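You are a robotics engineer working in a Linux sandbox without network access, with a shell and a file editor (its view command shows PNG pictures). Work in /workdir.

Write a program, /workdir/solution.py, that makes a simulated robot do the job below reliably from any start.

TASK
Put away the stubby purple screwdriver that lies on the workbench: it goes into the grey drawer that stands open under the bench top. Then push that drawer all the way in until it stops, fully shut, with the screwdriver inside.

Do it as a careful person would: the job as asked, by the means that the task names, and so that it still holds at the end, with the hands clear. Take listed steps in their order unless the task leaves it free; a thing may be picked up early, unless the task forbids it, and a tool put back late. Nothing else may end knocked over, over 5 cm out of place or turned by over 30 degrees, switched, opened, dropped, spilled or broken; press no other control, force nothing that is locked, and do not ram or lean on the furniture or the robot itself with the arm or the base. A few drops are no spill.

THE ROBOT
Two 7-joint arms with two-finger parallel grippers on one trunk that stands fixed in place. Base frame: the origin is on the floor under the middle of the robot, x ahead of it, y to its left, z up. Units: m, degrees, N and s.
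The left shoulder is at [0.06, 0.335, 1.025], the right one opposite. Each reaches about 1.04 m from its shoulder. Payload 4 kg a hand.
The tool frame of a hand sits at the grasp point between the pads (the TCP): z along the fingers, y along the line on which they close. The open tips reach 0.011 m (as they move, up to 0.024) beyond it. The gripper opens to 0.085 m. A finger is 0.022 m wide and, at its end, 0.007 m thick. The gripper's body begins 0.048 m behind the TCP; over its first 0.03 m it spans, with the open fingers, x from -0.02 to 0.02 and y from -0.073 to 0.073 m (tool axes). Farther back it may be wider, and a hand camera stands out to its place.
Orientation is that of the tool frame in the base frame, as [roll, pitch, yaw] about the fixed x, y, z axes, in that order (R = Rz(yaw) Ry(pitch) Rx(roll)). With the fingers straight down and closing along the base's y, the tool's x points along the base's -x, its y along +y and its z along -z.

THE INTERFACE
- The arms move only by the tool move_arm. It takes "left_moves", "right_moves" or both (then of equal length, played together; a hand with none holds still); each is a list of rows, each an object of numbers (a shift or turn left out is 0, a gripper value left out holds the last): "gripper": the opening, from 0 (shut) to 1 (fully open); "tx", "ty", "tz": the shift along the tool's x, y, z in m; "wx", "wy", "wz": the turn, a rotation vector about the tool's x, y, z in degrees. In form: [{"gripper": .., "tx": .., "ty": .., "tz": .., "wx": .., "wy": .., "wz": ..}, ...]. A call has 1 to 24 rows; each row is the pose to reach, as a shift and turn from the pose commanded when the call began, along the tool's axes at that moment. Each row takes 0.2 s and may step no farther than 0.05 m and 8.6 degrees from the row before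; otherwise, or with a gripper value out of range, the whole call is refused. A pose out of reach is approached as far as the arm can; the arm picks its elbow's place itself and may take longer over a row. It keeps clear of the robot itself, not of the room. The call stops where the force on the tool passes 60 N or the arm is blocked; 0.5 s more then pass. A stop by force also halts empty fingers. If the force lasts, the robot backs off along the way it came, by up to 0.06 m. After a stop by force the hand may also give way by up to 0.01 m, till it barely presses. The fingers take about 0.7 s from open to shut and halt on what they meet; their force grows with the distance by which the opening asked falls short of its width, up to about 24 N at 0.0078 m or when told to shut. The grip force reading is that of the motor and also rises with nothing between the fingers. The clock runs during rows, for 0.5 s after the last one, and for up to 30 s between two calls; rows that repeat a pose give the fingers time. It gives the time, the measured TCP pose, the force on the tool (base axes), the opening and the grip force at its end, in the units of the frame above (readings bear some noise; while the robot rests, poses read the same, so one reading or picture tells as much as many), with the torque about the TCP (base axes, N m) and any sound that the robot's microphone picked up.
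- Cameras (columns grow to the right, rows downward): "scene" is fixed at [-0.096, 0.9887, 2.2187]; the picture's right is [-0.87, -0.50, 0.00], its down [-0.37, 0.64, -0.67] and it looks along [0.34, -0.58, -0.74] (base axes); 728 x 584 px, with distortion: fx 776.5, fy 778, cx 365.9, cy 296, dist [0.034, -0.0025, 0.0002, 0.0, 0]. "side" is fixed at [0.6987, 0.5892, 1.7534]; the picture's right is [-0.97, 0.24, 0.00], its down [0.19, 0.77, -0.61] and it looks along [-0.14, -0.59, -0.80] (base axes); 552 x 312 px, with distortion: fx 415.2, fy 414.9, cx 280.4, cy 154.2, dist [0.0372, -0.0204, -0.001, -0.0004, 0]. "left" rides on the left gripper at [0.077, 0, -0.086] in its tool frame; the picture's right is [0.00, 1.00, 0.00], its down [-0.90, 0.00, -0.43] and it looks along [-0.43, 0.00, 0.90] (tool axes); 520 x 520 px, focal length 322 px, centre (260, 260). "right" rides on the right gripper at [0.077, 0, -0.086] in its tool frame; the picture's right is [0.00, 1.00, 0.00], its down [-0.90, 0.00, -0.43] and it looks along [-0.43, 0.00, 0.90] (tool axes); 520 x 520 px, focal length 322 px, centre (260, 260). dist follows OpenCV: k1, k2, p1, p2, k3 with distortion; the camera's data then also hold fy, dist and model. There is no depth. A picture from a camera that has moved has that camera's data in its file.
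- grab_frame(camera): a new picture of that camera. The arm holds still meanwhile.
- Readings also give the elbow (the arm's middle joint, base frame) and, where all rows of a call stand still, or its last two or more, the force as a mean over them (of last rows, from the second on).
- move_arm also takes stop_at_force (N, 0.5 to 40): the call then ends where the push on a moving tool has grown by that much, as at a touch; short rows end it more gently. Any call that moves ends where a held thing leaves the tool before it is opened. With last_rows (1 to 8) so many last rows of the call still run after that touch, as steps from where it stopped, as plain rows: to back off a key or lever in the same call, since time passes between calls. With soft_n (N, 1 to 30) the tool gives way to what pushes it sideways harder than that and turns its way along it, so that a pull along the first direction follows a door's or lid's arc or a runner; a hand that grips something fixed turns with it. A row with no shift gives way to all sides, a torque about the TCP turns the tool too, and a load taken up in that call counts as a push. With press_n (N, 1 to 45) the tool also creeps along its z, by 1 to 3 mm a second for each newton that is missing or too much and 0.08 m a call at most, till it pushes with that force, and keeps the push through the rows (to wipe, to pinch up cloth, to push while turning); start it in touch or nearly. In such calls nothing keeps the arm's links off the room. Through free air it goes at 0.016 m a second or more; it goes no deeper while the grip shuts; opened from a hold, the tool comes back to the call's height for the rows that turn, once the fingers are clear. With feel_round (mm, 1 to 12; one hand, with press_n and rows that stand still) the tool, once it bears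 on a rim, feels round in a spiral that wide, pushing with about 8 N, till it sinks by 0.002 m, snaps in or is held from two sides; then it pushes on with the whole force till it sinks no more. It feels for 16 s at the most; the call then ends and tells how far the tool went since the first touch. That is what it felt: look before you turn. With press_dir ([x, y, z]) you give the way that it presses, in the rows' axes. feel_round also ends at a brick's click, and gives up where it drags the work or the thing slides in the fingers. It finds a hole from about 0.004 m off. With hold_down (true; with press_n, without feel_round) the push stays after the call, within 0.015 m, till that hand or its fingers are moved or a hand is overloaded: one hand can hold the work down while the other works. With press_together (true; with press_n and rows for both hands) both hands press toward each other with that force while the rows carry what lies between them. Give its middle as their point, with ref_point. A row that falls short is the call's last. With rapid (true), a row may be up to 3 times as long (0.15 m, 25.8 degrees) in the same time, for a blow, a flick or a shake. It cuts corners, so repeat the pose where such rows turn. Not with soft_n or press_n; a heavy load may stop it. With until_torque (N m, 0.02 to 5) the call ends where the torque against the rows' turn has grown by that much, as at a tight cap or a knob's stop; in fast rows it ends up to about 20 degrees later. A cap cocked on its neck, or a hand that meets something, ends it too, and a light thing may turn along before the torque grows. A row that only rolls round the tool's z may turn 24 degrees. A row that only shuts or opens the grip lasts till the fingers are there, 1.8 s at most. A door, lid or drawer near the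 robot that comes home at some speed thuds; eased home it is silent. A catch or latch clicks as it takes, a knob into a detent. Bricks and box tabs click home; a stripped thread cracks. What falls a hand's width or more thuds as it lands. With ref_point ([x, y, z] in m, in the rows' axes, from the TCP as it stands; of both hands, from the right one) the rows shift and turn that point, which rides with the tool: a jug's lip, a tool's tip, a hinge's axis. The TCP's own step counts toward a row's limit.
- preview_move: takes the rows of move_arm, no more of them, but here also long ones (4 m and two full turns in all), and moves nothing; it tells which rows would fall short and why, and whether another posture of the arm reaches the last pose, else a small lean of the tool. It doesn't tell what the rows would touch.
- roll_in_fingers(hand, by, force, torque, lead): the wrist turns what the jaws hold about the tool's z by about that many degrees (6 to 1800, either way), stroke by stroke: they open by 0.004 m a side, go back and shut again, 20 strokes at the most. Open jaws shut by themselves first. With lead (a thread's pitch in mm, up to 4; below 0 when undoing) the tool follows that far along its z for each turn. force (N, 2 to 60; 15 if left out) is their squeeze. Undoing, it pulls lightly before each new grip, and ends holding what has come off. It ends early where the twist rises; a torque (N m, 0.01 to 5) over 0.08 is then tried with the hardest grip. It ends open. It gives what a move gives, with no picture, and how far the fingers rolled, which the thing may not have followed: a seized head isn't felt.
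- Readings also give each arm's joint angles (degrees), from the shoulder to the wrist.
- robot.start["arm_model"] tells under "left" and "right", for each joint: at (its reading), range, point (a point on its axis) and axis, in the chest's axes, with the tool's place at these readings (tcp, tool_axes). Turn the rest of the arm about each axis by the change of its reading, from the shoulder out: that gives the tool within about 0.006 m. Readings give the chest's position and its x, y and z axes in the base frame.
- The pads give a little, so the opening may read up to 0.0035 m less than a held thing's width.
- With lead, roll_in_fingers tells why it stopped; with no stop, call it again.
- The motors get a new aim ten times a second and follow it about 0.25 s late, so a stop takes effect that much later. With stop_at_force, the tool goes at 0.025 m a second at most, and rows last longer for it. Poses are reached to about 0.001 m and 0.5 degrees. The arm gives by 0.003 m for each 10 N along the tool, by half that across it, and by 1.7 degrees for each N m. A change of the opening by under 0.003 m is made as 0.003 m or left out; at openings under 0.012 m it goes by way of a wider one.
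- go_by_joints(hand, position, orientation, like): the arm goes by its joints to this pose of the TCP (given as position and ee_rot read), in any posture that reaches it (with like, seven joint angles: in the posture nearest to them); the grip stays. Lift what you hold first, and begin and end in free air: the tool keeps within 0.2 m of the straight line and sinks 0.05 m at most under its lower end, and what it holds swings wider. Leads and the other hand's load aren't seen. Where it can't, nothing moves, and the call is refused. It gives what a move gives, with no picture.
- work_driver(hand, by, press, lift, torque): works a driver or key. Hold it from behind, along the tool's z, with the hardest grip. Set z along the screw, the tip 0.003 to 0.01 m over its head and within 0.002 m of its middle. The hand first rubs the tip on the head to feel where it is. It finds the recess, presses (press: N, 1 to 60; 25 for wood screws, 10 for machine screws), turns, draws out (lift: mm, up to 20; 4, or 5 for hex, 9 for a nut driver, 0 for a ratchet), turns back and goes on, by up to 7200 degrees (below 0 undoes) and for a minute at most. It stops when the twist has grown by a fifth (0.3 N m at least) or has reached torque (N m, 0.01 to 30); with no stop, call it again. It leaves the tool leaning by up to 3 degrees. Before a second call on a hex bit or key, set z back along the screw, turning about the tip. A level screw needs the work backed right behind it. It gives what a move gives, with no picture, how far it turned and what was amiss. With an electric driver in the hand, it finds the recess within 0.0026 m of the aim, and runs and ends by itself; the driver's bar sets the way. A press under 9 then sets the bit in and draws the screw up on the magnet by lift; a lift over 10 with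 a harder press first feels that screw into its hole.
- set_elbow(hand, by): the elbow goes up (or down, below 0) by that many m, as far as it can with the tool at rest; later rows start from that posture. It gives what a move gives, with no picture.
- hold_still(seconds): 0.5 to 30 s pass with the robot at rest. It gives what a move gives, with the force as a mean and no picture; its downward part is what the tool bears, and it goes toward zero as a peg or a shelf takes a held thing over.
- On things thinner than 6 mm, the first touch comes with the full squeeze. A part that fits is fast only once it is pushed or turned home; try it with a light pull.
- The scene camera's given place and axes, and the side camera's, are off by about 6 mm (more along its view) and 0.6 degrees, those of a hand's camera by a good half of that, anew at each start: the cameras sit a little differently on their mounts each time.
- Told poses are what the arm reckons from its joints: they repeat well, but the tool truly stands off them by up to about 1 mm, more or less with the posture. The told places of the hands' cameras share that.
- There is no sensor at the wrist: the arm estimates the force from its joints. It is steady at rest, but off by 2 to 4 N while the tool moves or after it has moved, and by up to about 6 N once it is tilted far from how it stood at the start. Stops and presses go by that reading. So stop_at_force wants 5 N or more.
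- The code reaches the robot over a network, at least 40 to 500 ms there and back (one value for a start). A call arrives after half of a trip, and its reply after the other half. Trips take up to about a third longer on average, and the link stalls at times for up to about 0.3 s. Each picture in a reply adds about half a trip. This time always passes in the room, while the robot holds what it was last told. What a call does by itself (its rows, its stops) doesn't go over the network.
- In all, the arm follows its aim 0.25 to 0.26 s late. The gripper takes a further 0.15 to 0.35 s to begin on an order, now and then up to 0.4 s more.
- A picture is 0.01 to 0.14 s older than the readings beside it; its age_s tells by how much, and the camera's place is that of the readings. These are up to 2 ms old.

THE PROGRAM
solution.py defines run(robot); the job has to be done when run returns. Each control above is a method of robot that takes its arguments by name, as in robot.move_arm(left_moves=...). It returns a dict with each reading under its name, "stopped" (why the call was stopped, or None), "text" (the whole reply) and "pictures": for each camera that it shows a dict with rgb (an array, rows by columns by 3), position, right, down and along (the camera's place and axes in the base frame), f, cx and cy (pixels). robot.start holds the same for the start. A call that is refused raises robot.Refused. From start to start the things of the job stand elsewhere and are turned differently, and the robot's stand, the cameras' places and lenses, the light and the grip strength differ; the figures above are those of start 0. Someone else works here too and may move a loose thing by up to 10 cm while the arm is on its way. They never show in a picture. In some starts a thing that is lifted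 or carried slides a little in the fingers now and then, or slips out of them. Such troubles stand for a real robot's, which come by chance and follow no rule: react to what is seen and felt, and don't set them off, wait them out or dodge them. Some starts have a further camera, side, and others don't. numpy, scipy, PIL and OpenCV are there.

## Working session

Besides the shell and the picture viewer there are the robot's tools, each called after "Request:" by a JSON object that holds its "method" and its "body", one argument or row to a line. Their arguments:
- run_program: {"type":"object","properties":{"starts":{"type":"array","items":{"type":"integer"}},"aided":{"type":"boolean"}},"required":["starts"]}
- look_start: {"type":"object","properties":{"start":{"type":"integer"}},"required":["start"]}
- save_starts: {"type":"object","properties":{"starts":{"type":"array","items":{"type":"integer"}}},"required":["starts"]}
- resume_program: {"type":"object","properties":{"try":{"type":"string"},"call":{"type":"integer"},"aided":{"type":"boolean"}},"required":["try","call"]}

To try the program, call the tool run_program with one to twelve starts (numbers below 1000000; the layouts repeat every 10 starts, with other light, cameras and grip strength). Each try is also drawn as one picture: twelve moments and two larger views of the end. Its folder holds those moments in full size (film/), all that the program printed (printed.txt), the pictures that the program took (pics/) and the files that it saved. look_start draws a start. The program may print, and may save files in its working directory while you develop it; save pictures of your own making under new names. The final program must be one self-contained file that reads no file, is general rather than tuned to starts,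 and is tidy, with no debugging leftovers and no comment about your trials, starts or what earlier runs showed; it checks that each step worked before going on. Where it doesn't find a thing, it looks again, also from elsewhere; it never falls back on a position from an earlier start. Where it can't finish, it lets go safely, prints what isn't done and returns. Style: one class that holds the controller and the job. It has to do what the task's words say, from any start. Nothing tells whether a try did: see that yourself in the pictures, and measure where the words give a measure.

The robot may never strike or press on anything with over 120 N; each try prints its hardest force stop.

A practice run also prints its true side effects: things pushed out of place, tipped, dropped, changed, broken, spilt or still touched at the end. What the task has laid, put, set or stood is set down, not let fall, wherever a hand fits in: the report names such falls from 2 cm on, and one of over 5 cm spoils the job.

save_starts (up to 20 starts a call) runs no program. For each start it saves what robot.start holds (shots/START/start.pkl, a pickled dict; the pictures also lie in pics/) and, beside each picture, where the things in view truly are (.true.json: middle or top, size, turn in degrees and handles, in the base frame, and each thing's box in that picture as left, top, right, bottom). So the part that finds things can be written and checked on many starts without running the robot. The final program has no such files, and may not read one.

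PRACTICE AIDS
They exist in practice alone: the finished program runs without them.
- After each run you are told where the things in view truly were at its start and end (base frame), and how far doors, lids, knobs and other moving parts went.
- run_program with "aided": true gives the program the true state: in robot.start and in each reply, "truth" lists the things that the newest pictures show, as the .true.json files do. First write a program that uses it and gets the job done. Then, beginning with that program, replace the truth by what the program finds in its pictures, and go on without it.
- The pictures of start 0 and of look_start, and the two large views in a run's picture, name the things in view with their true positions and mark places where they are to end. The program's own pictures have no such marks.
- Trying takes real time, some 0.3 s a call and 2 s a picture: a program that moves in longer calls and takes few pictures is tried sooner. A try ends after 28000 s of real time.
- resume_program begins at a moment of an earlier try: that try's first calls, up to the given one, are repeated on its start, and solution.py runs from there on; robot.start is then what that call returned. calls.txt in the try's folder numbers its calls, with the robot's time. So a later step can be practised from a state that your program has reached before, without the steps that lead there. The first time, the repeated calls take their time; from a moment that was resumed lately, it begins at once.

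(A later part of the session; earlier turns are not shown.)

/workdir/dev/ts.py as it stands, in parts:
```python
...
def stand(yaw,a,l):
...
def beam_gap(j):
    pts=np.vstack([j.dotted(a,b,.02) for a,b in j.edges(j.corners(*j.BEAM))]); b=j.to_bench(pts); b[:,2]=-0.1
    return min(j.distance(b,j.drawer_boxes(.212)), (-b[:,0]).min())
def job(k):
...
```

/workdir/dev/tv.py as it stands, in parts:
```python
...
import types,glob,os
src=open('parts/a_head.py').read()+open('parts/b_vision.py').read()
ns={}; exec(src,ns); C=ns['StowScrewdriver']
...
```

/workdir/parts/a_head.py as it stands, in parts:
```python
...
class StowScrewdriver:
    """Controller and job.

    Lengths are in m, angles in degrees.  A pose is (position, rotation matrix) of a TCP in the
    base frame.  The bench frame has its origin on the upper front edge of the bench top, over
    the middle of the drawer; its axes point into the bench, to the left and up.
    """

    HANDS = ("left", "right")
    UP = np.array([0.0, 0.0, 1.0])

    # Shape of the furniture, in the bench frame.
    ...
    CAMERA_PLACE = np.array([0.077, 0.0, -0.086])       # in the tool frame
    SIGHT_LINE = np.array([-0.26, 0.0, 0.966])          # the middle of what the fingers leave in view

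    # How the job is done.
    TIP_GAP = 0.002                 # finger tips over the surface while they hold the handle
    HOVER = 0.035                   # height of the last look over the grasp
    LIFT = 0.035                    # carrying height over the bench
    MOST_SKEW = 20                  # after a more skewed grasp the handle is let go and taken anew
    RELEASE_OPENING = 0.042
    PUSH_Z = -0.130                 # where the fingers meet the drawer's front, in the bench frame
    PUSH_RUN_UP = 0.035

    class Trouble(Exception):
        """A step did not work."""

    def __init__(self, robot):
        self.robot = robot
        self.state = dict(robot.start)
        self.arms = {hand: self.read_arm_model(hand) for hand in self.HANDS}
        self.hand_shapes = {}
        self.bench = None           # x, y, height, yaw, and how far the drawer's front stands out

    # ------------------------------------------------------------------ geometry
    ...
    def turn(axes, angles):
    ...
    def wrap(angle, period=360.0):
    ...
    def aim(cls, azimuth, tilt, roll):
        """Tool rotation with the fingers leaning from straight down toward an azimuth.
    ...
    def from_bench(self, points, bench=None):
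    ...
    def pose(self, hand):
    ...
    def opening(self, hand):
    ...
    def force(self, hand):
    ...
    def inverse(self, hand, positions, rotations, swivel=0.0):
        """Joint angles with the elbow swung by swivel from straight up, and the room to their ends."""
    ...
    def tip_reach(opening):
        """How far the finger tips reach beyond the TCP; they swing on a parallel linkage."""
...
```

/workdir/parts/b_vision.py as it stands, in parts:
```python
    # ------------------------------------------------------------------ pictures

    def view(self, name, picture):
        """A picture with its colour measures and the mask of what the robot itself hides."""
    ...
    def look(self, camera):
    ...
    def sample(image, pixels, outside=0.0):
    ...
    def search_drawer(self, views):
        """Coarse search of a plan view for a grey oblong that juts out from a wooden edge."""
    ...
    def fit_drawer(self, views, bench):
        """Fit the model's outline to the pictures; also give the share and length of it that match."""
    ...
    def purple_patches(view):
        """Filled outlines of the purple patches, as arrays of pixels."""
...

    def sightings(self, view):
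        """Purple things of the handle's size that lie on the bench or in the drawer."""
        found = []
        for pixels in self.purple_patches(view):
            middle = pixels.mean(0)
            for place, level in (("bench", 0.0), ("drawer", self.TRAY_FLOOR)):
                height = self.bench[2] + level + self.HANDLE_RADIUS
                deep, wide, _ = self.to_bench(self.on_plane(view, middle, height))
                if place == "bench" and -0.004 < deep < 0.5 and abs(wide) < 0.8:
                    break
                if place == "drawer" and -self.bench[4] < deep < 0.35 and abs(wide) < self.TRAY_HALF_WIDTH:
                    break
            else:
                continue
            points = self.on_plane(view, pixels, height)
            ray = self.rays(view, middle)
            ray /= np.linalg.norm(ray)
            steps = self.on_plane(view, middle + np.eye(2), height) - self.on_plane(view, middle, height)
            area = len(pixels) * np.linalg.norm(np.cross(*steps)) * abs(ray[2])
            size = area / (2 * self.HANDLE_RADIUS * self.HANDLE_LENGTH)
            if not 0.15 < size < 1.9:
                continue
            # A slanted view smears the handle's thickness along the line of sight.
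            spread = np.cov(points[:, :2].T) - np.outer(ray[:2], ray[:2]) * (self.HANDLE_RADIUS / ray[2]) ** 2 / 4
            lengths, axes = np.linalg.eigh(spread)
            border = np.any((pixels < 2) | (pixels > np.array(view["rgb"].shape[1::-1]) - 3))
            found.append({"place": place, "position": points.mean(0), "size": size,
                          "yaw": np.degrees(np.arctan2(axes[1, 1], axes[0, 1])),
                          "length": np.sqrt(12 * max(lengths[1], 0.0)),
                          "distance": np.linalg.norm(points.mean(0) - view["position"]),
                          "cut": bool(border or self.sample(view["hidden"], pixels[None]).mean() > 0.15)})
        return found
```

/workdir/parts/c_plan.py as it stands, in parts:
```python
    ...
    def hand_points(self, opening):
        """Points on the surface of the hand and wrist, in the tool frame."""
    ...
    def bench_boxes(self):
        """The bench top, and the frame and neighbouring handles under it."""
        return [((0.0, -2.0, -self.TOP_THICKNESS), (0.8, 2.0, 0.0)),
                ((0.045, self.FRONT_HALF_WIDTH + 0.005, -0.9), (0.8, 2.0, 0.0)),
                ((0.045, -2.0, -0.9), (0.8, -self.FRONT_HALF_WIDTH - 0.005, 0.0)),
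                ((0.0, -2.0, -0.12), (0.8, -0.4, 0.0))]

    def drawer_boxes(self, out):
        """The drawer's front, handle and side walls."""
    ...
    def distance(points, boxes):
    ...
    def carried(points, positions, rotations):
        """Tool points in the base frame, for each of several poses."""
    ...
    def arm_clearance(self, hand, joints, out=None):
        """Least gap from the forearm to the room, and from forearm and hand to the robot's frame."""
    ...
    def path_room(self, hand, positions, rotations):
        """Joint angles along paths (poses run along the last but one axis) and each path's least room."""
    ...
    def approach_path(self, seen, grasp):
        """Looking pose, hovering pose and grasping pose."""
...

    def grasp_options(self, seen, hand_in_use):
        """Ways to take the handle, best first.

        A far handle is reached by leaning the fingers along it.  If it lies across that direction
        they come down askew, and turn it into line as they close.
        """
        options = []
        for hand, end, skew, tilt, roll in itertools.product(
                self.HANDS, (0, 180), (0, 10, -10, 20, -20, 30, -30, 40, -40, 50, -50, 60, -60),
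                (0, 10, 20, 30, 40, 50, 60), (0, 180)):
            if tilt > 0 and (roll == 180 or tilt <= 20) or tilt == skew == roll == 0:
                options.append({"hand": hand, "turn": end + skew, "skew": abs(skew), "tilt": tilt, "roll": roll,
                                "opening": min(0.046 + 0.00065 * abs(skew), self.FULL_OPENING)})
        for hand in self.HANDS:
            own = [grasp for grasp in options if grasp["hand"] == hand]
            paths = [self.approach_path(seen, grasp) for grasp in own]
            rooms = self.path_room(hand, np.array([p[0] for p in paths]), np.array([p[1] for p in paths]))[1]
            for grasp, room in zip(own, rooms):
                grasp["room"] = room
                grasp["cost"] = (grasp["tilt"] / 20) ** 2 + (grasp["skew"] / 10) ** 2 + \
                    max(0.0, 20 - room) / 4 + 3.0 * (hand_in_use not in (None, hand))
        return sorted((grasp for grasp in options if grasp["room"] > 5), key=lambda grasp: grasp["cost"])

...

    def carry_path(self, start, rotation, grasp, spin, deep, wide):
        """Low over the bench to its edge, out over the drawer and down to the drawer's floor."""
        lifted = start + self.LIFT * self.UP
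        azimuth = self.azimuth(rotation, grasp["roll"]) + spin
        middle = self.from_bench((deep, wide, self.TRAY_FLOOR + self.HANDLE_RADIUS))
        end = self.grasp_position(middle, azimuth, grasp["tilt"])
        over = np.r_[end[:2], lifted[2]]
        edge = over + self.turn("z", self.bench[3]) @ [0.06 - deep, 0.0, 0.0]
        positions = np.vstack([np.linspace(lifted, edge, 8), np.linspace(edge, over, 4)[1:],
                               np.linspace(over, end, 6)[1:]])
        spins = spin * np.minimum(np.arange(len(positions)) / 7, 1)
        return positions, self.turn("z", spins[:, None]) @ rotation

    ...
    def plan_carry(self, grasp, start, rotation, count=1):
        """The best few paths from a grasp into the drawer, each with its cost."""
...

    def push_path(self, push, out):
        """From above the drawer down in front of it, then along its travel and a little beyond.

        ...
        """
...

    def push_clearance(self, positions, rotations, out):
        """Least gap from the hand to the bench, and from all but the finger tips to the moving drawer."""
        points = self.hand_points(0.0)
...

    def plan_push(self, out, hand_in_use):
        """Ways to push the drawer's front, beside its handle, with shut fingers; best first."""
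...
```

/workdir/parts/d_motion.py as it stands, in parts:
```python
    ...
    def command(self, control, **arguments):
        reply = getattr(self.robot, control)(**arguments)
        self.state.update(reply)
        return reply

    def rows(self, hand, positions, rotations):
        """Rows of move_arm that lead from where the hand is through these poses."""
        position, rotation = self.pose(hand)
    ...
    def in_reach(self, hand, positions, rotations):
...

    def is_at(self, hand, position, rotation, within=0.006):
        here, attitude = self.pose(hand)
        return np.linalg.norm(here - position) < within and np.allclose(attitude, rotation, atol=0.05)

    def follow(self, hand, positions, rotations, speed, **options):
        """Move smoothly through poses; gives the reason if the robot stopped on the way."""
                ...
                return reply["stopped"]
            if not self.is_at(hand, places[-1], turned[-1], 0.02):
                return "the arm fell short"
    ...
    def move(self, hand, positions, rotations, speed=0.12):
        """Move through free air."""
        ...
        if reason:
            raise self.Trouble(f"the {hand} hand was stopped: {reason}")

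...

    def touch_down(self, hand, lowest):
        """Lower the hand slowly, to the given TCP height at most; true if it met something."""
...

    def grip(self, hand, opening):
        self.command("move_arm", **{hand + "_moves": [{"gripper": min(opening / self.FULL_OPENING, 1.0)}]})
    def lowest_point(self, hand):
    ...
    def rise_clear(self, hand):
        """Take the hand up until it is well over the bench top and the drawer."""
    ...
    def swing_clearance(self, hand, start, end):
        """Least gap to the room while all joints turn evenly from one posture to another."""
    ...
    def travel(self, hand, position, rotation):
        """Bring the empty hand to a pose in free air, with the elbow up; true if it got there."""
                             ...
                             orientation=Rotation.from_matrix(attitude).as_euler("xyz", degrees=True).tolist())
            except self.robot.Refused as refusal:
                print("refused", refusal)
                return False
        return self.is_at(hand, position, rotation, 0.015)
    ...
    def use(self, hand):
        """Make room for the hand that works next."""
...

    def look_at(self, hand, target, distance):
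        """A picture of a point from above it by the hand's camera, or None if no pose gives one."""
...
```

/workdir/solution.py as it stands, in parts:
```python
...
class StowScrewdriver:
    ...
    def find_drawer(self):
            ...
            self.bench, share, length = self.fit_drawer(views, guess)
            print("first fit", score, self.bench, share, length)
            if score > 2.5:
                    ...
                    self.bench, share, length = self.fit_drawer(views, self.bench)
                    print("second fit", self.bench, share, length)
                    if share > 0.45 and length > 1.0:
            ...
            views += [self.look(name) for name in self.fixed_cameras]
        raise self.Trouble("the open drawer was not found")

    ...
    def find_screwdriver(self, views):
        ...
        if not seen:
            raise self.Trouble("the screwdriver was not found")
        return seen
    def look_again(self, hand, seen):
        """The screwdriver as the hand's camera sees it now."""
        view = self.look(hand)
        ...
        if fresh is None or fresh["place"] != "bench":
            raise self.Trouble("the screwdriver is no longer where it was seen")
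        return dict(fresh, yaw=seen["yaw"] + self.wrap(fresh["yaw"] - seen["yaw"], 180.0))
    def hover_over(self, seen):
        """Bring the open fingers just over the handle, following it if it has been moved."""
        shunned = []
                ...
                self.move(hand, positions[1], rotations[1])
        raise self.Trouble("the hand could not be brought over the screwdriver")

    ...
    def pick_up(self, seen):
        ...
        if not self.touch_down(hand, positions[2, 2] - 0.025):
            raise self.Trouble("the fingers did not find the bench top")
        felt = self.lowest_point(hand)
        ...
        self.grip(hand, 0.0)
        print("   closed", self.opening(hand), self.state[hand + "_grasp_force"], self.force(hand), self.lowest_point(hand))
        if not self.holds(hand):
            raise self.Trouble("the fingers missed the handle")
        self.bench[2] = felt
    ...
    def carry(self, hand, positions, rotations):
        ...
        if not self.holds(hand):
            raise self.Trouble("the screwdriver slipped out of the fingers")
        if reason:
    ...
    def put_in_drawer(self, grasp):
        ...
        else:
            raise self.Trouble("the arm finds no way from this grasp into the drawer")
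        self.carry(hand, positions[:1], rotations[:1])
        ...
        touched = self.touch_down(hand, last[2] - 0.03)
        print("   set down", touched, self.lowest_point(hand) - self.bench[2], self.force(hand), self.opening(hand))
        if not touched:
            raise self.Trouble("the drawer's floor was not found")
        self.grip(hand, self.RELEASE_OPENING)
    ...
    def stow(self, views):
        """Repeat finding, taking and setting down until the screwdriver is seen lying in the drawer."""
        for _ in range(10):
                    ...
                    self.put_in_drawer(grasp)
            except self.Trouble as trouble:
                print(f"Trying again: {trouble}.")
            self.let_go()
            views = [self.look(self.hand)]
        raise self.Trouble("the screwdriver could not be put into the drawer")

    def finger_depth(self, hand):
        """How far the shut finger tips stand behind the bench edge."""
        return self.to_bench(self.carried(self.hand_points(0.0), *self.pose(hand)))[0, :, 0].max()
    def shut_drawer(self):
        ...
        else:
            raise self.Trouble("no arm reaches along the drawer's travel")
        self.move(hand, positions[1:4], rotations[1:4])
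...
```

```bash
cd /workdir && cp -r parts parts_v1 && python3 - <<'E'
import re
def sub(p,a,b,n=1):
    s=open(p).read(); assert s.count(a)>=1,(p,a); open(p,'w').write(s.replace(a,b) if n==0 else s.replace(a,b,n))
A='parts/a_head.py'; B='parts/b_vision.py'; C='parts/c_plan.py'; D='parts/d_motion.py'
sub(A,'''    RELEASE_OPENING = 0.042
    PUSH_Z = -0.130                 # where the fingers meet the drawer's front, in the bench frame
    PUSH_RUN_UP = 0.035
''','''    OPENING = 0.042                 # of the fingers, to take the handle and to let it go
    TOUCH_FORCE = 7.0               # N
    HARDEST_PUSH = 48.0             # N
    PUSH_RUN_UP = 0.035
    SHUT_TOLERANCE = 0.012          # how well the place of the shut front is known
''')
sub(A,'''        self.bench = None           # x, y, height, yaw, and how far the drawer's front stands out
''','''        self.fixed_cameras = [name for name in robot.start["pictures"] if name not in self.HANDS]
        self.bench = None           # x, y, height, yaw, and how far the drawer's front stands out
        self.hand = None            # the working hand
        self.parked = set()
        self.empty_spots = []       # where a close look showed no screwdriver
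        self.failed_grasps = []     # hand and rotation of each
        self.crowded = False        # whether something near the screwdriver seems to be in the way
''')
# vision
sub(B,'''        for pixels in self.purple_patches(view):
            middle = pixels.mean(0)
''','''        edge = -0.025 * np.linalg.norm(view["position"] - self.bench[:3])       # in doubt it lies on the bench
        for pixels in self.purple_patches(view):
            middle = pixels.mean(0)
''')
sub(B,'-0.004 < deep < 0.5','edge < deep < 0.5')
sub(B,'''            lengths, axes = np.linalg.eigh(spread)
            border = np.any((pixels < 2) | (pixels > np.array(view["rgb"].shape[1::-1]) - 3))
            found.append({"place": place, "position": points.mean(0), "size": size,
                          "yaw": np.degrees(np.arctan2(axes[1, 1], axes[0, 1])),
                          "length": np.sqrt(12 * max(lengths[1], 0.0)),
                          "distance": np.linalg.norm(points.mean(0) - view["position"]),
                          "cut": bool(border or self.sample(view["hidden"], pixels[None]).mean() > 0.15)})
''','''            lengthwise = np.linalg.eigh(spread)[1][:, 1]
            found.append({"place": place, "position": points.mean(0), "size": size,
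                          "yaw": np.degrees(np.arctan2(lengthwise[1], lengthwise[0])),
                          "distance": np.linalg.norm(points.mean(0) - view["position"])})
''')
# plan
sub(C,'RELEASE_OPENING','OPENING',0)
sub(C,'''                ((0.0, -2.0, -0.12), (0.8, -0.4, 0.0))]''','''                ((0.0, 0.4, -0.12), (0.8, 2.0, 0.0)), ((0.0, -2.0, -0.12), (0.8, -0.4, 0.0))]''')
s=open(C).read()
i=s.index('    def grasp_options'); k=s.index('    def carry_path')
s=s[:i]+'''    def grasp_options(self, seen):
        """Ways to take the handle, best first.

        A far handle is reached by leaning the fingers along it.  If it lies across that direction
        they come down askew, and turn it into line as they close.
        """
        narrowest = self.OPENING - 0.008 * self.crowded
        options = []
        for hand in self.HANDS:
            grasps = [{"hand": hand, "turn": end + skew, "skew": abs(skew), "tilt": tilt, "roll": roll,
                       "opening": narrowest + 0.0006 * abs(skew)}
                      for end, skew, tilt, roll in itertools.product((0, 180), range(-60, 61, 10), range(0, 61, 10), (0, 180))
                      if tilt > 0 and (roll == 180 or tilt <= 20) or tilt == skew == roll == 0]
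            paths = [self.approach_path(seen, grasp) for grasp in grasps]
            rooms = self.path_room(hand, np.array([p[0] for p in paths]), np.array([p[1] for p in paths]))[1]
            for grasp, (positions, rotations), room in zip(grasps, paths, rooms):
                if room > 5 and not any(hand == failed and np.allclose(rotation, rotations[0], atol=0.08)
                                        for failed, rotation in self.failed_grasps):
                    cost = (grasp["tilt"] / 20) ** 2 + (grasp["skew"] / 10) ** 2 + max(0.0, 20 - room) / 4 + \\
                        3.0 * (self.hand not in (None, hand))
                    if self.crowded:
                        cost += 1200 * self.bulk_behind(seen, grasp, positions[-1], rotations[-1])
                    options.append(dict(grasp, cost=cost))
        return sorted(options, key=lambda grasp: grasp["cost"])

    def bulk_behind(self, seen, grasp, position, rotation):
        """How far the low parts of the hand reach past the handle, toward the things at the bench's back."""
        body = self.to_bench(self.carried(self.hand_points(grasp["opening"]), position, rotation)[0])
        return body[body[:, 2] < 0.07, 0].max() - self.to_bench(seen["position"])[0]

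    def plan_grasp(self, seen):
        """The best grasp, counting the way from it into the drawer."""
        best_cost, best = np.inf, None
        for grasp in self.grasp_options(seen)[:40]:
            if grasp["cost"] >= best_cost:
                break
            positions, rotations = self.approach_path(seen, grasp)
            if self.arm_clearance(grasp["hand"], self.inverse(grasp["hand"], positions, rotations)[0]) > 0.02:
                carries = self.plan_carry(grasp, positions[-1], rotations[-1])
                cost = grasp["cost"] + (carries[0][0] if carries else 50.0)
                if cost < best_cost:
                    best_cost, best = cost, grasp
        if best is None:
            raise self.Trouble("the screwdriver lies out of reach")
        return best

'''+s[k:]
i=s.index('    def push_path'); k=s.index('    def push_clearance'); m=s.index('    def plan_push')
s=s[:i]+'''    def push_path(self, goal, height, wide, slant, tilts, roll):
        """From above down in front of the drawer, then along its travel till the front is at the goal.

        The fingers may lean further over on the way, to get in under the bench top.  The last pose
        allows for a drawer that goes in farther than expected.
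        """
        start = -self.bench[4] - self.PUSH_RUN_UP
        deeps = np.r_[[start] * 3, np.linspace(start, goal - 0.02, 9), goal + self.SHUT_TOLERANCE]
        heights = np.r_[np.linspace(0.08, height, 4), np.full(9, height)]
        rotations = self.aim(self.bench[3] + slant, np.interp(deeps, (start, goal - 0.04), tilts), roll)
        tips = self.from_bench(np.stack([deeps, np.full_like(deeps, wide), heights], 1))
        return tips - self.tip_reach(0.0) * rotations[:, :, 2], rotations

    def push_clearance(self, positions, rotations):
        """Least gap from the hand to the bench, and from all but the finger tips to the moving drawer."""
        points = self.hand_points(0.0)
        tips = points[:, 2] > -0.02
        body = self.to_bench(self.carried(points, positions, rotations))
        outs = np.minimum(self.bench[4], -body[:, tips, 0].max(1))
        to_drawer = min(self.distance(part[~tips], self.drawer_boxes(out)) for part, out in zip(body, outs))
        return self.distance(body, self.bench_boxes()), to_drawer

    def plan_push(self, goal, height, tilts):
        """Ways to push the drawer's front, beside its handle, with shut fingers; best first."""
        choices = list(itertools.product((-0.16, 0.16), range(-30, 31, 15), tilts, range(-90, 91, 30)))
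        paths = [self.push_path(goal, height, *choice) for choice in choices]
        options = []
        for hand in self.HANDS:
            joints, rooms = self.path_room(hand, np.array([p[0] for p in paths]), np.array([p[1] for p in paths]))
            for (_, slant, (first_tilt, _), _), path, angles, room in zip(choices, paths, joints, rooms):
                if room > 6:
                    cost = max(0.0, 30 - room) / 4 + (slant / 20) ** 2 + (75 - first_tilt) / 20 + \\
                        np.abs(np.diff(angles, axis=0)).max() / 12 + 1.0 * (hand != self.hand)
                    options.append((cost, hand, path, angles))
        ranked = []
        for cost, hand, path, angles in sorted(options, key=lambda option: option[0]):
            if len(ranked) >= 40:
                break
            to_arm = self.arm_clearance(hand, angles, -goal)
            if to_arm > 0.025:
                to_bench, to_drawer = self.push_clearance(*path)
                if to_bench > 0.015 and to_drawer > 0.006:
                    cost += max(0.0, 0.035 - to_bench) * 250 + max(0.0, 0.016 - to_drawer) * 150 + \\
                        max(0.0, 0.07 - to_arm) * 60
                    ranked.append((cost, hand, *path))
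        return sorted(ranked, key=lambda option: option[0])

'''
open(C,'w').write(s)
# motion
sub(D,'''        reply = getattr(self.robot, control)(**arguments)
        self.state.update(reply)
''','''        try:
            reply = getattr(self.robot, control)(**arguments)
        except self.robot.Refused as refusal:
            raise self.Trouble(f"the robot refused a move ({refusal})") from refusal
        self.state.update(reply)
''')
sub(D,'''            except self.robot.Refused as refusal:
                print("refused", refusal)
                return False''','''            except self.Trouble as trouble:
                print("refused", trouble)  # DBG
                return False''')
s=open(D).read()
i=s.index('    def touch_down'); k=s.index('    def grip')
s=s[:i]+'''    def retrace(self, hand, positions, rotations, speed):
        """Go back along a path, from wherever on it the hand is, to its beginning."""
        index = max(np.argmin(np.linalg.norm(positions - self.pose(hand)[0], axis=1)) - 1, 0)
        self.follow(hand, positions[index::-1], rotations[index::-1], speed)

    def touch_down(self, hand, lowest):
        """Lower the hand slowly, to the given TCP height at most; true if it came to rest on something.

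        The force reading is rough, so a touch counts only when a second one comes at the same height.
        """
        last = np.inf
        for speed in (0.014, 0.008, 0.008, 0.008, 0.008):
            position, rotation = self.pose(hand)
            if not self.follow(hand, np.r_[position[:2], lowest], rotation, speed, stop_at_force=self.TOUCH_FORCE):
                return False
            height = self.pose(hand)[0][2]
            print("    touch", round(self.lowest_point(hand), 4), self.force(hand), self.state["stopped"][:60])  # DBG
            if last - height < 0.001:
                break
            last = height
        return True

'''+s[k:]
i=s.index('    def look_at')
s=s[:i]+'''    def look_at(self, target, distance, slant=0.0):
        """Pictures of a point by the nearer hand's camera: one, or none if no pose gives one.

        The camera looks straight down, or slants into the bench by the given angle.
        """
        hand = min(self.HANDS, key=lambda name: np.linalg.norm(target - self.arms[name]["shoulder"]))
        self.use(hand)
        offset = target - self.arms[hand]["shoulder"]
        azimuth = np.degrees(np.arctan2(offset[1], offset[0]))
        grid = np.array(list(itertools.product((0, 20, -20, 40, -40), (10, 25, 40, 55), (180, 150, 210, 120, 240))))
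        rotations = self.aim(azimuth + grid[:, 0], grid[:, 1], grid[:, 2])
        sight = rotations @ self.SIGHT_LINE
        positions = target - distance * sight - rotations @ self.CAMERA_PLACE
        joints, room = self.inverse(hand, positions, rotations)
        cost = 12 * (1 - sight @ self.aim(self.bench[3], slant, 0.0)[:, 2]) + np.maximum(0, 20 - room) / 10 + \\
            np.abs(joints - self.joints(hand)).max(1) / 200
        usable = (index for index in np.argsort(cost)
                  if room[index] > 5 and self.swing_clearance(hand, joints[index], joints[index]) > 0.05)
        for index in itertools.islice(usable, 3):
            if self.travel(hand, positions[index], rotations[index]):
                return [self.look(hand)]
        return []

'''
open(D,'w').write(s)
E
cat > parts/e_job.py <<'E'
    # ------------------------------------------------------------------ the job: looking

    def fixed_views(self):
        return [self.look(name) for name in self.fixed_cameras]

    def find_drawer(self):
        """Find the drawer and measure it from straight above; gives the pictures taken."""
        views = [self.view(name, picture) for name, picture in self.robot.start["pictures"].items()]
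        for bearing in (15.0, -15.0, 50.0, -50.0, 0.0):
            score, guess = self.search_drawer(views)
            self.bench = self.fit_drawer(views, guess)[0]
            print("first fit", round(score, 2), self.bench.round(4))  # DBG
            if score > 2.5:
                close = self.look_at(self.from_bench((-self.bench[4] / 2, 0.0, self.TRAY_RIM)), 0.45)
                views += close
                self.bench = self.fit_drawer(views, self.bench)[0]
                self.bench, share, length = self.fit_drawer(views, self.bench)
                print("second fit", self.bench.round(4), round(share, 2), round(length, 2))  # DBG
                if close and share > 0.45 and length > 1.0:
                    return views
            views += self.look_at(self.turn("z", bearing) @ [0.55, 0.0, self.USUAL_BENCH_HEIGHT], 0.48)
            views += self.fixed_views()
        raise self.Trouble("the open drawer was not found")

    def best_sighting(self, views):
        """The most credible sighting: close by, of the right size, and borne out by other pictures."""
        found = [seen for view in views for seen in self.sightings(view) if seen["distance"] < 0.55 or
                 all(np.linalg.norm(seen["position"] - spot) > 0.03 for spot in self.empty_spots)]

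        def doubt(seen):
            agree = sum(np.linalg.norm(seen["position"] - other["position"]) < 0.06 for other in found)
            return seen["distance"] + abs(np.log(seen["size"] / 0.8)) - 0.5 * agree + \
                10 * max(0.0, self.to_bench(seen["position"])[0] - 0.38)

        return min(found, key=doubt, default=None)

    def find_screwdriver(self, views):
        """Look for the screwdriver: in the given pictures, in new ones, then in the drawer and along the bench.

        That it lies in the drawer is believed only from close by.
        """
        def certain(seen):
            return seen and (seen["place"] == "bench" or seen["distance"] < 0.55)

        seen = self.best_sighting(views)
        if not certain(seen):
            seen = self.best_sighting(self.fixed_views())
        spots = [((-self.bench[4] / 2, 0.0, self.TRAY_FLOOR), 0.0), ((0.15, 0.0, 0.0), 0.0),
                 ((0.0, 0.0, self.TRAY_FLOOR), 40.0), ((0.15, -0.3, 0.0), 0.0), ((0.15, 0.25, 0.0), 0.0),
                 ((0.15, -0.55, 0.0), 0.0)]
        for spot, slant in spots:
            if certain(seen):
                break
            seen = self.best_sighting(self.look_at(self.from_bench(spot), 0.4, slant))
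        if not certain(seen):
            raise self.Trouble("the screwdriver was not found")
        return seen

    def look_again(self, hand, seen):
        """The screwdriver as the hand's camera sees it now."""
        fresh = self.best_sighting([self.look(hand)])
        if fresh is None or fresh["place"] != "bench":
            self.empty_spots.append(seen["position"])
            raise self.Trouble("the screwdriver is no longer where it was seen")
        print("    sighting", fresh["position"].round(4), round(fresh["yaw"], 1), round(fresh["size"], 2))  # DBG
        return dict(fresh, yaw=seen["yaw"] + self.wrap(fresh["yaw"] - seen["yaw"], 180.0))

    # ------------------------------------------------------------------ the job: the screwdriver

    def holds(self, hand):
        return 0.003 < self.opening(hand) < 0.028

    def hover_over(self, seen):
        """Bring the open fingers just over the handle, following it if it has been moved."""
        for _ in range(6):
            grasp = self.plan_grasp(seen)
            print("grasp", *[round(float(v), 3) if k != "hand" else v for k, v in grasp.items()])  # DBG
            hand = grasp["hand"]
            self.use(hand)
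            positions, rotations = self.approach_path(seen, grasp)
            if not (self.travel(hand, positions[0], rotations[0]) and self.in_reach(hand, positions[1:], rotations[1:])):
                self.failed_grasps.append((hand, rotations[0]))
                continue
            self.grip(hand, grasp["opening"])
            for _ in range(4):
                planned, seen = seen, self.look_again(hand, seen)
                moved = np.linalg.norm(seen["position"] - planned["position"])
                positions, rotations = self.approach_path(seen, grasp)
                if self.is_at(hand, positions[1], rotations[1], 0.008):
                    return seen, grasp
                if moved > 0.04 or abs(seen["yaw"] - planned["yaw"]) > 15 or \
                        not self.in_reach(hand, positions[1:], rotations[1:]):
                    break
                self.move(hand, positions[1], rotations[1], 0.08)
        raise self.Trouble("the hand could not be brought over the screwdriver")

    def take(self, seen, grasp):
        """Feel for the bench top on both sides of the handle, see that it lies between the fingers, and close."""
        hand = grasp["hand"]
        positions, rotations = self.approach_path(seen, grasp)
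        self.move(hand, positions[1], rotations[1], 0.03)
        if not self.touch_down(hand, positions[2, 2] - 0.04):
            raise self.Trouble("the fingers did not find the bench top")
        self.bench[2] = self.lowest_point(hand)
        positions, rotations = self.approach_path(self.look_again(hand, seen), grasp)
        if not self.is_at(hand, positions[2], rotations[2], 0.02, 10.0):
            raise self.Trouble("the handle does not lie between the fingers")
        print("    correction", (positions[2] - self.pose(hand)[0]).round(4))  # DBG
        self.move(hand, [np.r_[self.pose(hand)[0][:2], positions[2, 2]], positions[2]], rotations[1:], 0.015)
        self.grip(hand, 0.0)
        print("    closed", self.opening(hand), self.state[hand + "_grasp_force"], round(self.lowest_point(hand), 4))  # DBG
        if self.opening(hand) < 1.5 * self.HANDLE_RADIUS:
            self.crowded = True
            self.failed_grasps.append((hand, rotations[2]))
            raise self.Trouble("the fingers missed the handle")
        if not self.holds(hand):
            raise self.Trouble("the handle lies askew in the fingers")

    def carry(self, hand, positions, rotations, speed):
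        reason = self.follow(hand, positions, rotations, speed)
        print("    carried", reason, self.opening(hand), self.to_bench(self.pose(hand)[0]).round(3))  # DBG
        if not self.holds(hand):
            raise self.Trouble("the screwdriver slipped out of the fingers")
        if reason:
            raise self.Trouble(f"the {hand} hand was stopped: {reason}")

    def put_in_drawer(self, grasp):
        """Carry the screwdriver over and set it on the drawer's floor, or failing that, back where it lay."""
        hand = grasp["hand"]
        start, attitude = self.pose(hand)
        for _, positions, rotations in self.plan_carry(grasp, start, attitude, count=6):
            if self.in_reach(hand, positions, rotations):
                break
        else:
            self.failed_grasps.append((hand, attitude))
            raise self.Trouble("the arm finds no way from this grasp into the drawer")
        try:
            self.carry(hand, positions[:1], rotations[:1], 0.05)
            self.carry(hand, positions[1:8], rotations[1:8], 0.1)
            self.look(hand)  # DBG
            self.carry(hand, positions[8:-1], rotations[8:-1], 0.07)
            self.look(hand)  # DBG
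            if not self.touch_down(hand, positions[-1, 2] - 0.02):
                raise self.Trouble("the drawer's floor was not found")
            print("    set down", round(self.lowest_point(hand) - self.bench[2], 4), self.opening(hand))  # DBG
        except self.Trouble:
            if self.holds(hand):
                self.retrace(hand, positions, rotations, 0.07)
                self.touch_down(hand, start[2] - 0.01)
            raise

    def let_go(self):
        """Open the working hand and take it up."""
        if self.hand is not None:
            if self.opening(self.hand) < self.OPENING - 0.003:
                self.grip(self.hand, self.OPENING)
            self.rise_clear(self.hand)

    def stow(self, views):
        """Repeat finding, taking and setting down until the screwdriver is seen lying in the drawer."""
        seen = self.find_screwdriver(views)
        for _ in range(10):
            print("seen", seen["place"], self.to_bench(seen["position"]).round(3), round(seen["yaw"]), round(seen["size"], 2), round(seen["distance"], 2))  # DBG
            if seen["place"] == "drawer":
                break
            try:
                seen, grasp = self.hover_over(seen)
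                self.take(seen, grasp)
                if grasp["skew"] <= self.MOST_SKEW:
                    self.put_in_drawer(grasp)
            except self.Trouble as trouble:
                print(f"Trying again: {trouble}.")
            self.let_go()
            seen = self.find_screwdriver([self.look(self.hand)])
        if seen["place"] != "drawer":
            raise self.Trouble("the screwdriver could not be put into the drawer")

    # ------------------------------------------------------------------ the job: the drawer

    def finger_depth(self, hand):
        """How far the shut finger tips stand behind the bench edge."""
        return self.to_bench(self.carried(self.hand_points(0.0), *self.pose(hand)))[0, :, 0].max()

    def press_home(self, hand):
        """Ease the drawer on in small steps until more force no longer moves it; true if it is then shut."""
        inward = self.turn("z", self.bench[3])[:, 0]
        depths = [self.finger_depth(hand)]
        while depths[-1] < self.SHUT_DEPTH + 2 * self.SHUT_TOLERANCE and len(depths) < 40:
            position, rotation = self.pose(hand)
            stopped = self.follow(hand, position + 0.003 * inward, rotation, 0.008)
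            depths.append(self.finger_depth(hand))
            print(f"{depths[-1] * 1000:.1f}/{-self.force(hand) @ inward:.0f}", end=" ")  # DBG
            home = depths[-1] > self.SHUT_DEPTH - self.SHUT_TOLERANCE
            stands = len(depths) > 3 and depths[-1] - depths[-4] < 0.001
            if stopped or -self.force(hand) @ inward > self.HARDEST_PUSH or home and stands:
                return home
        return False

    def push(self, pushes, all_the_way):
        """Make the first of these pushes that the arm reaches, and draw back; true if the drawer is shut."""
        for cost, hand, positions, rotations in pushes[:8]:  
            self.use(hand)
            self.grip(hand, 0.0)
            print("push", hand, round(cost, 1), np.round(self.push_clearance(positions, rotations), 3))  # DBG
            if self.travel(hand, positions[0], rotations[0]) and self.in_reach(hand, positions[1:], rotations[1:]):
                break
        else:
            raise self.Trouble("no arm reaches along the drawer's travel")
        stopped = self.follow(hand, positions[1:4], rotations[1:4], 0.07)
        shut = False
        if not stopped:
            stopped = self.follow(hand, positions[4:-1], rotations[4:-1], 0.017)
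            shut = all_the_way and not stopped and self.press_home(hand)
            self.bench[4] = min(self.bench[4], -self.finger_depth(hand))
            position, rotation = self.pose(hand)
            self.follow(hand, position - 0.03 * self.turn("z", self.bench[3])[:, 0], rotation, 0.03)
        print("   pushed", stopped, shut, round(self.bench[4], 4))  # DBG
        self.retrace(hand, positions, rotations, 0.1)
        return shut

    def shut_drawer(self):
        """Push the drawer to its stop.

        Where it stands too near the robot for nearly level fingers, steep ones push it part of the way first.
        """
        leaning = [(first, last) for first in (30, 45, 60, 75) for last in (65, 75, 85) if first <= last]
        for _ in range(4):
            pushes = self.plan_push(self.SHUT_DEPTH, -0.145, leaning)
            if self.bench[4] > 0.12 and (not pushes or pushes[0][0] > 8):
                self.push(self.plan_push(-0.06, -0.08, [(tilt, tilt) for tilt in (10, 20, 30)]), False)
            elif self.push(pushes, True):
                return
        raise self.Trouble("the drawer did not go all the way in")

    def run(self):
        left_to_do = "the screwdriver is not in the drawer and the drawer is not shut"
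        try:
            self.stow(self.find_drawer())
            left_to_do = "the screwdriver is in the drawer, but the drawer is not shut"
            self.shut_drawer()
            print("Done: the screwdriver is in the drawer and the drawer is shut.")
        except self.Trouble as trouble:
            print(f"Not done: {left_to_do}, as {trouble}.")
            self.let_go()


def run(robot):
    StowScrewdriver(robot).run()
E
python3 - <<'E'
p='/workdir/parts/d_motion.py'; s=open(p).read()
a='''    def is_at(self, hand, position, rotation, within=0.006):
        here, attitude = self.pose(hand)
        return np.linalg.norm(here - position) < within and np.allclose(attitude, rotation, atol=0.05)
'''
b='''    def is_at(self, hand, position, rotation, distance, angle=4.0):
        here, attitude = self.pose(hand)
        turned = np.degrees(Rotation.from_matrix(attitude.T @ rotation).magnitude())
        return np.linalg.norm(here - position) < distance and turned < angle
'''
assert a in s; s=s.replace(a,b).replace('turned[-1], 0.02):','turned[-1], 0.025, 8.0):')
open(p,'w').write(s)
E
cat > build.sh <<'E'
cd /workdir
cat parts/a_head.py parts/b_vision.py parts/c_plan.py parts/d_motion.py parts/e_job.py > solution.py
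if [ "$1" = final ]; then sed -i '/# DBG$/d' solution.py; fi
python3 -m py_compile solution.py
E
sh build.sh; python3 -m pyflakes solution.py 2>&1 | head
cat > dev/ts3.py <<'E'
import sys; sys.path.insert(0,'dev')
from ts import *
lean=[(f,l) for f in (30,45,60,75) for l in (65,75,85) if f<=l]
def desc(j,pp):
    if not pp: return 'NONE'
    c,h,P,R=pp[0]; t=np.degrees(np.arccos(-R[[0,-1],2,2])).round()
    return f"n{len(pp)} c{c:.1f} {h} {t} {np.round(j.push_clearance(P,R),3)}"
def job3(k):
    j=stand(*k)
    if beam_gap(j)<0.03: return
    t0=time.time(); pp=j.plan_push(j.SHUT_DEPTH,-.145,lean); r=f"{k} t{time.time()-t0:.1f} {desc(j,pp)}"
    if not pp or pp[0][0]>8:
        r+=' | '+desc(j,j.plan_push(-.06,-.08,[(t,t) for t in (10,20,30)])); j.bench[4]=.08
        r+=' | '+desc(j,j.plan_push(j.SHUT_DEPTH,-.145,lean))
    return r
if __name__=='__main__':
    ks=[(0,a,l) for a in (.441,.491,.541,.591,.641,.741) for l in (0.005,.205,.305)]+[(45,a,l) for a in (.491,.591,.691) for l in (-.345,-.245,-.145)]
    with Pool(2) as P:
        for r in P.imap(job3,ks):
            if r: print(r)
E
OMP_NUM_THREADS=1 python3 dev/ts3.py
```

```text
python3.13: No module named pyflakes
(0, 0.441, 0.005) t0.7 NONE | n40 c6.5 right [10. 10.] [0.037 0.013] | NONE
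(0, 0.441, 0.205) t0.6 NONE | n40 c7.9 right [20. 20.] [0.039 0.018] | NONE
(0, 0.441, 0.305) t0.5 NONE | n30 c6.5 right [10. 10.] [0.037 0.013] | n4 c15.6 left [75. 85.] [0.02  0.029]
(0, 0.491, 0.005) t0.6 NONE | n40 c5.2 right [20. 20.] [0.046 0.017] | n29 c14.2 right [60. 75.] [0.022 0.007]
(0, 0.491, 0.205) t0.5 NONE | n40 c5.9 right [20. 20.] [0.039 0.018] | n19 c10.7 left [45. 75.] [0.02  0.024]
(0, 0.491, 0.305) t0.4 NONE | n40 c5.2 right [20. 20.] [0.046 0.017] | n36 c11.9 left [75. 85.] [0.036 0.032]
(0, 0.541, 0.005) t0.9 n20 c9.5 left [30. 75.] [0.03  0.007] | n40 c4.4 right [20. 20.] [0.046 0.017] | n40 c5.0 right [60. 75.] [0.031 0.032]
(0, 0.541, 0.205) t0.8 n18 c8.9 right [45. 85.] [0.036 0.012] | n40 c5.1 right [30. 30.] [0.039 0.021] | n40 c6.1 right [45. 75.] [0.031 0.031]
(0, 0.541, 0.305) t0.6 n14 c9.4 right [30. 75.] [0.03  0.007] | n40 c4.4 right [20. 20.] [0.046 0.017] | n40 c5.0 right [60. 75.] [0.031 0.032]
(0, 0.591, 0.005) t0.5 n40 c5.2 right [45. 85.] [0.036 0.022]
(0, 0.591, 0.205) t0.5 n40 c5.4 right [45. 85.] [0.037 0.019]
(0, 0.591, 0.305) t0.4 n40 c5.3 right [45. 85.] [0.036 0.022]
(0, 0.641, 0.005) t0.3 n40 c3.4 right [45. 85.] [0.036 0.022]
(0, 0.641, 0.205) t0.3 n40 c4.0 right [45. 85.] [0.036 0.02 ]
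(0, 0.641, 0.305) t0.3 n40 c3.5 right [45. 85.] [0.038 0.023]
(0, 0.741, 0.005) t0.3 n40 c3.5 right [60. 85.] [0.036 0.026]
(0, 0.741, 0.205) t0.3 n40 c2.9 right [60. 85.] [0.038 0.032]
(0, 0.741, 0.305) t0.3 n40 c3.6 right [60. 75.] [0.031 0.031]
(45, 0.491, -0.345) t0.4 n40 c4.1 right [75. 85.] [0.036 0.031]
(45, 0.491, -0.245) t0.4 n40 c3.7 left [45. 85.] [0.037 0.019]
(45, 0.591, -0.345) t0.3 n40 c3.0 left [75. 85.] [0.037 0.037]
(45, 0.591, -0.245) t0.3 n40 c2.9 left [75. 85.] [0.037 0.037]
(45, 0.591, -0.145) t0.3 n40 c2.5 left [60. 85.] [0.038 0.032]
(45, 0.691, -0.345) t0.3 n40 c3.0 left [75. 85.] [0.037 0.037]
(45, 0.691, -0.245) t0.2 n40 c2.4 left [75. 85.] [0.037 0.037]
(45, 0.691, -0.145) t0.2 n40 c1.8 left [75. 85.] [0.038 0.04 ]
```

```bash
cd /workdir && cat > build.sh <<'E'
cd /workdir
cat parts/a_head.py parts/b_vision.py parts/c_plan.py parts/d_motion.py parts/e_job.py > solution.py
if [ "$1" = final ]; then sed -i '/# DBG$/d' solution.py; else cat dev/dbg_tail.py >> solution.py; fi
if [ -n "$2" ]; then cat "$2" >> solution.py; fi
python3 -m py_compile solution.py
E
cat > dev/dbg_tail.py <<'E'


import builtins
np.set_printoptions(suppress=True)
def print(*a, **k):
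    with open("dbg.txt", "a") as f:
        builtins.print(*a, **k, file=f)
    if a and str(a[0]).startswith(("Trying", "Not done", "Done")):
        builtins.print(*a)
E
sh build.sh
```

```text
(no output)
```

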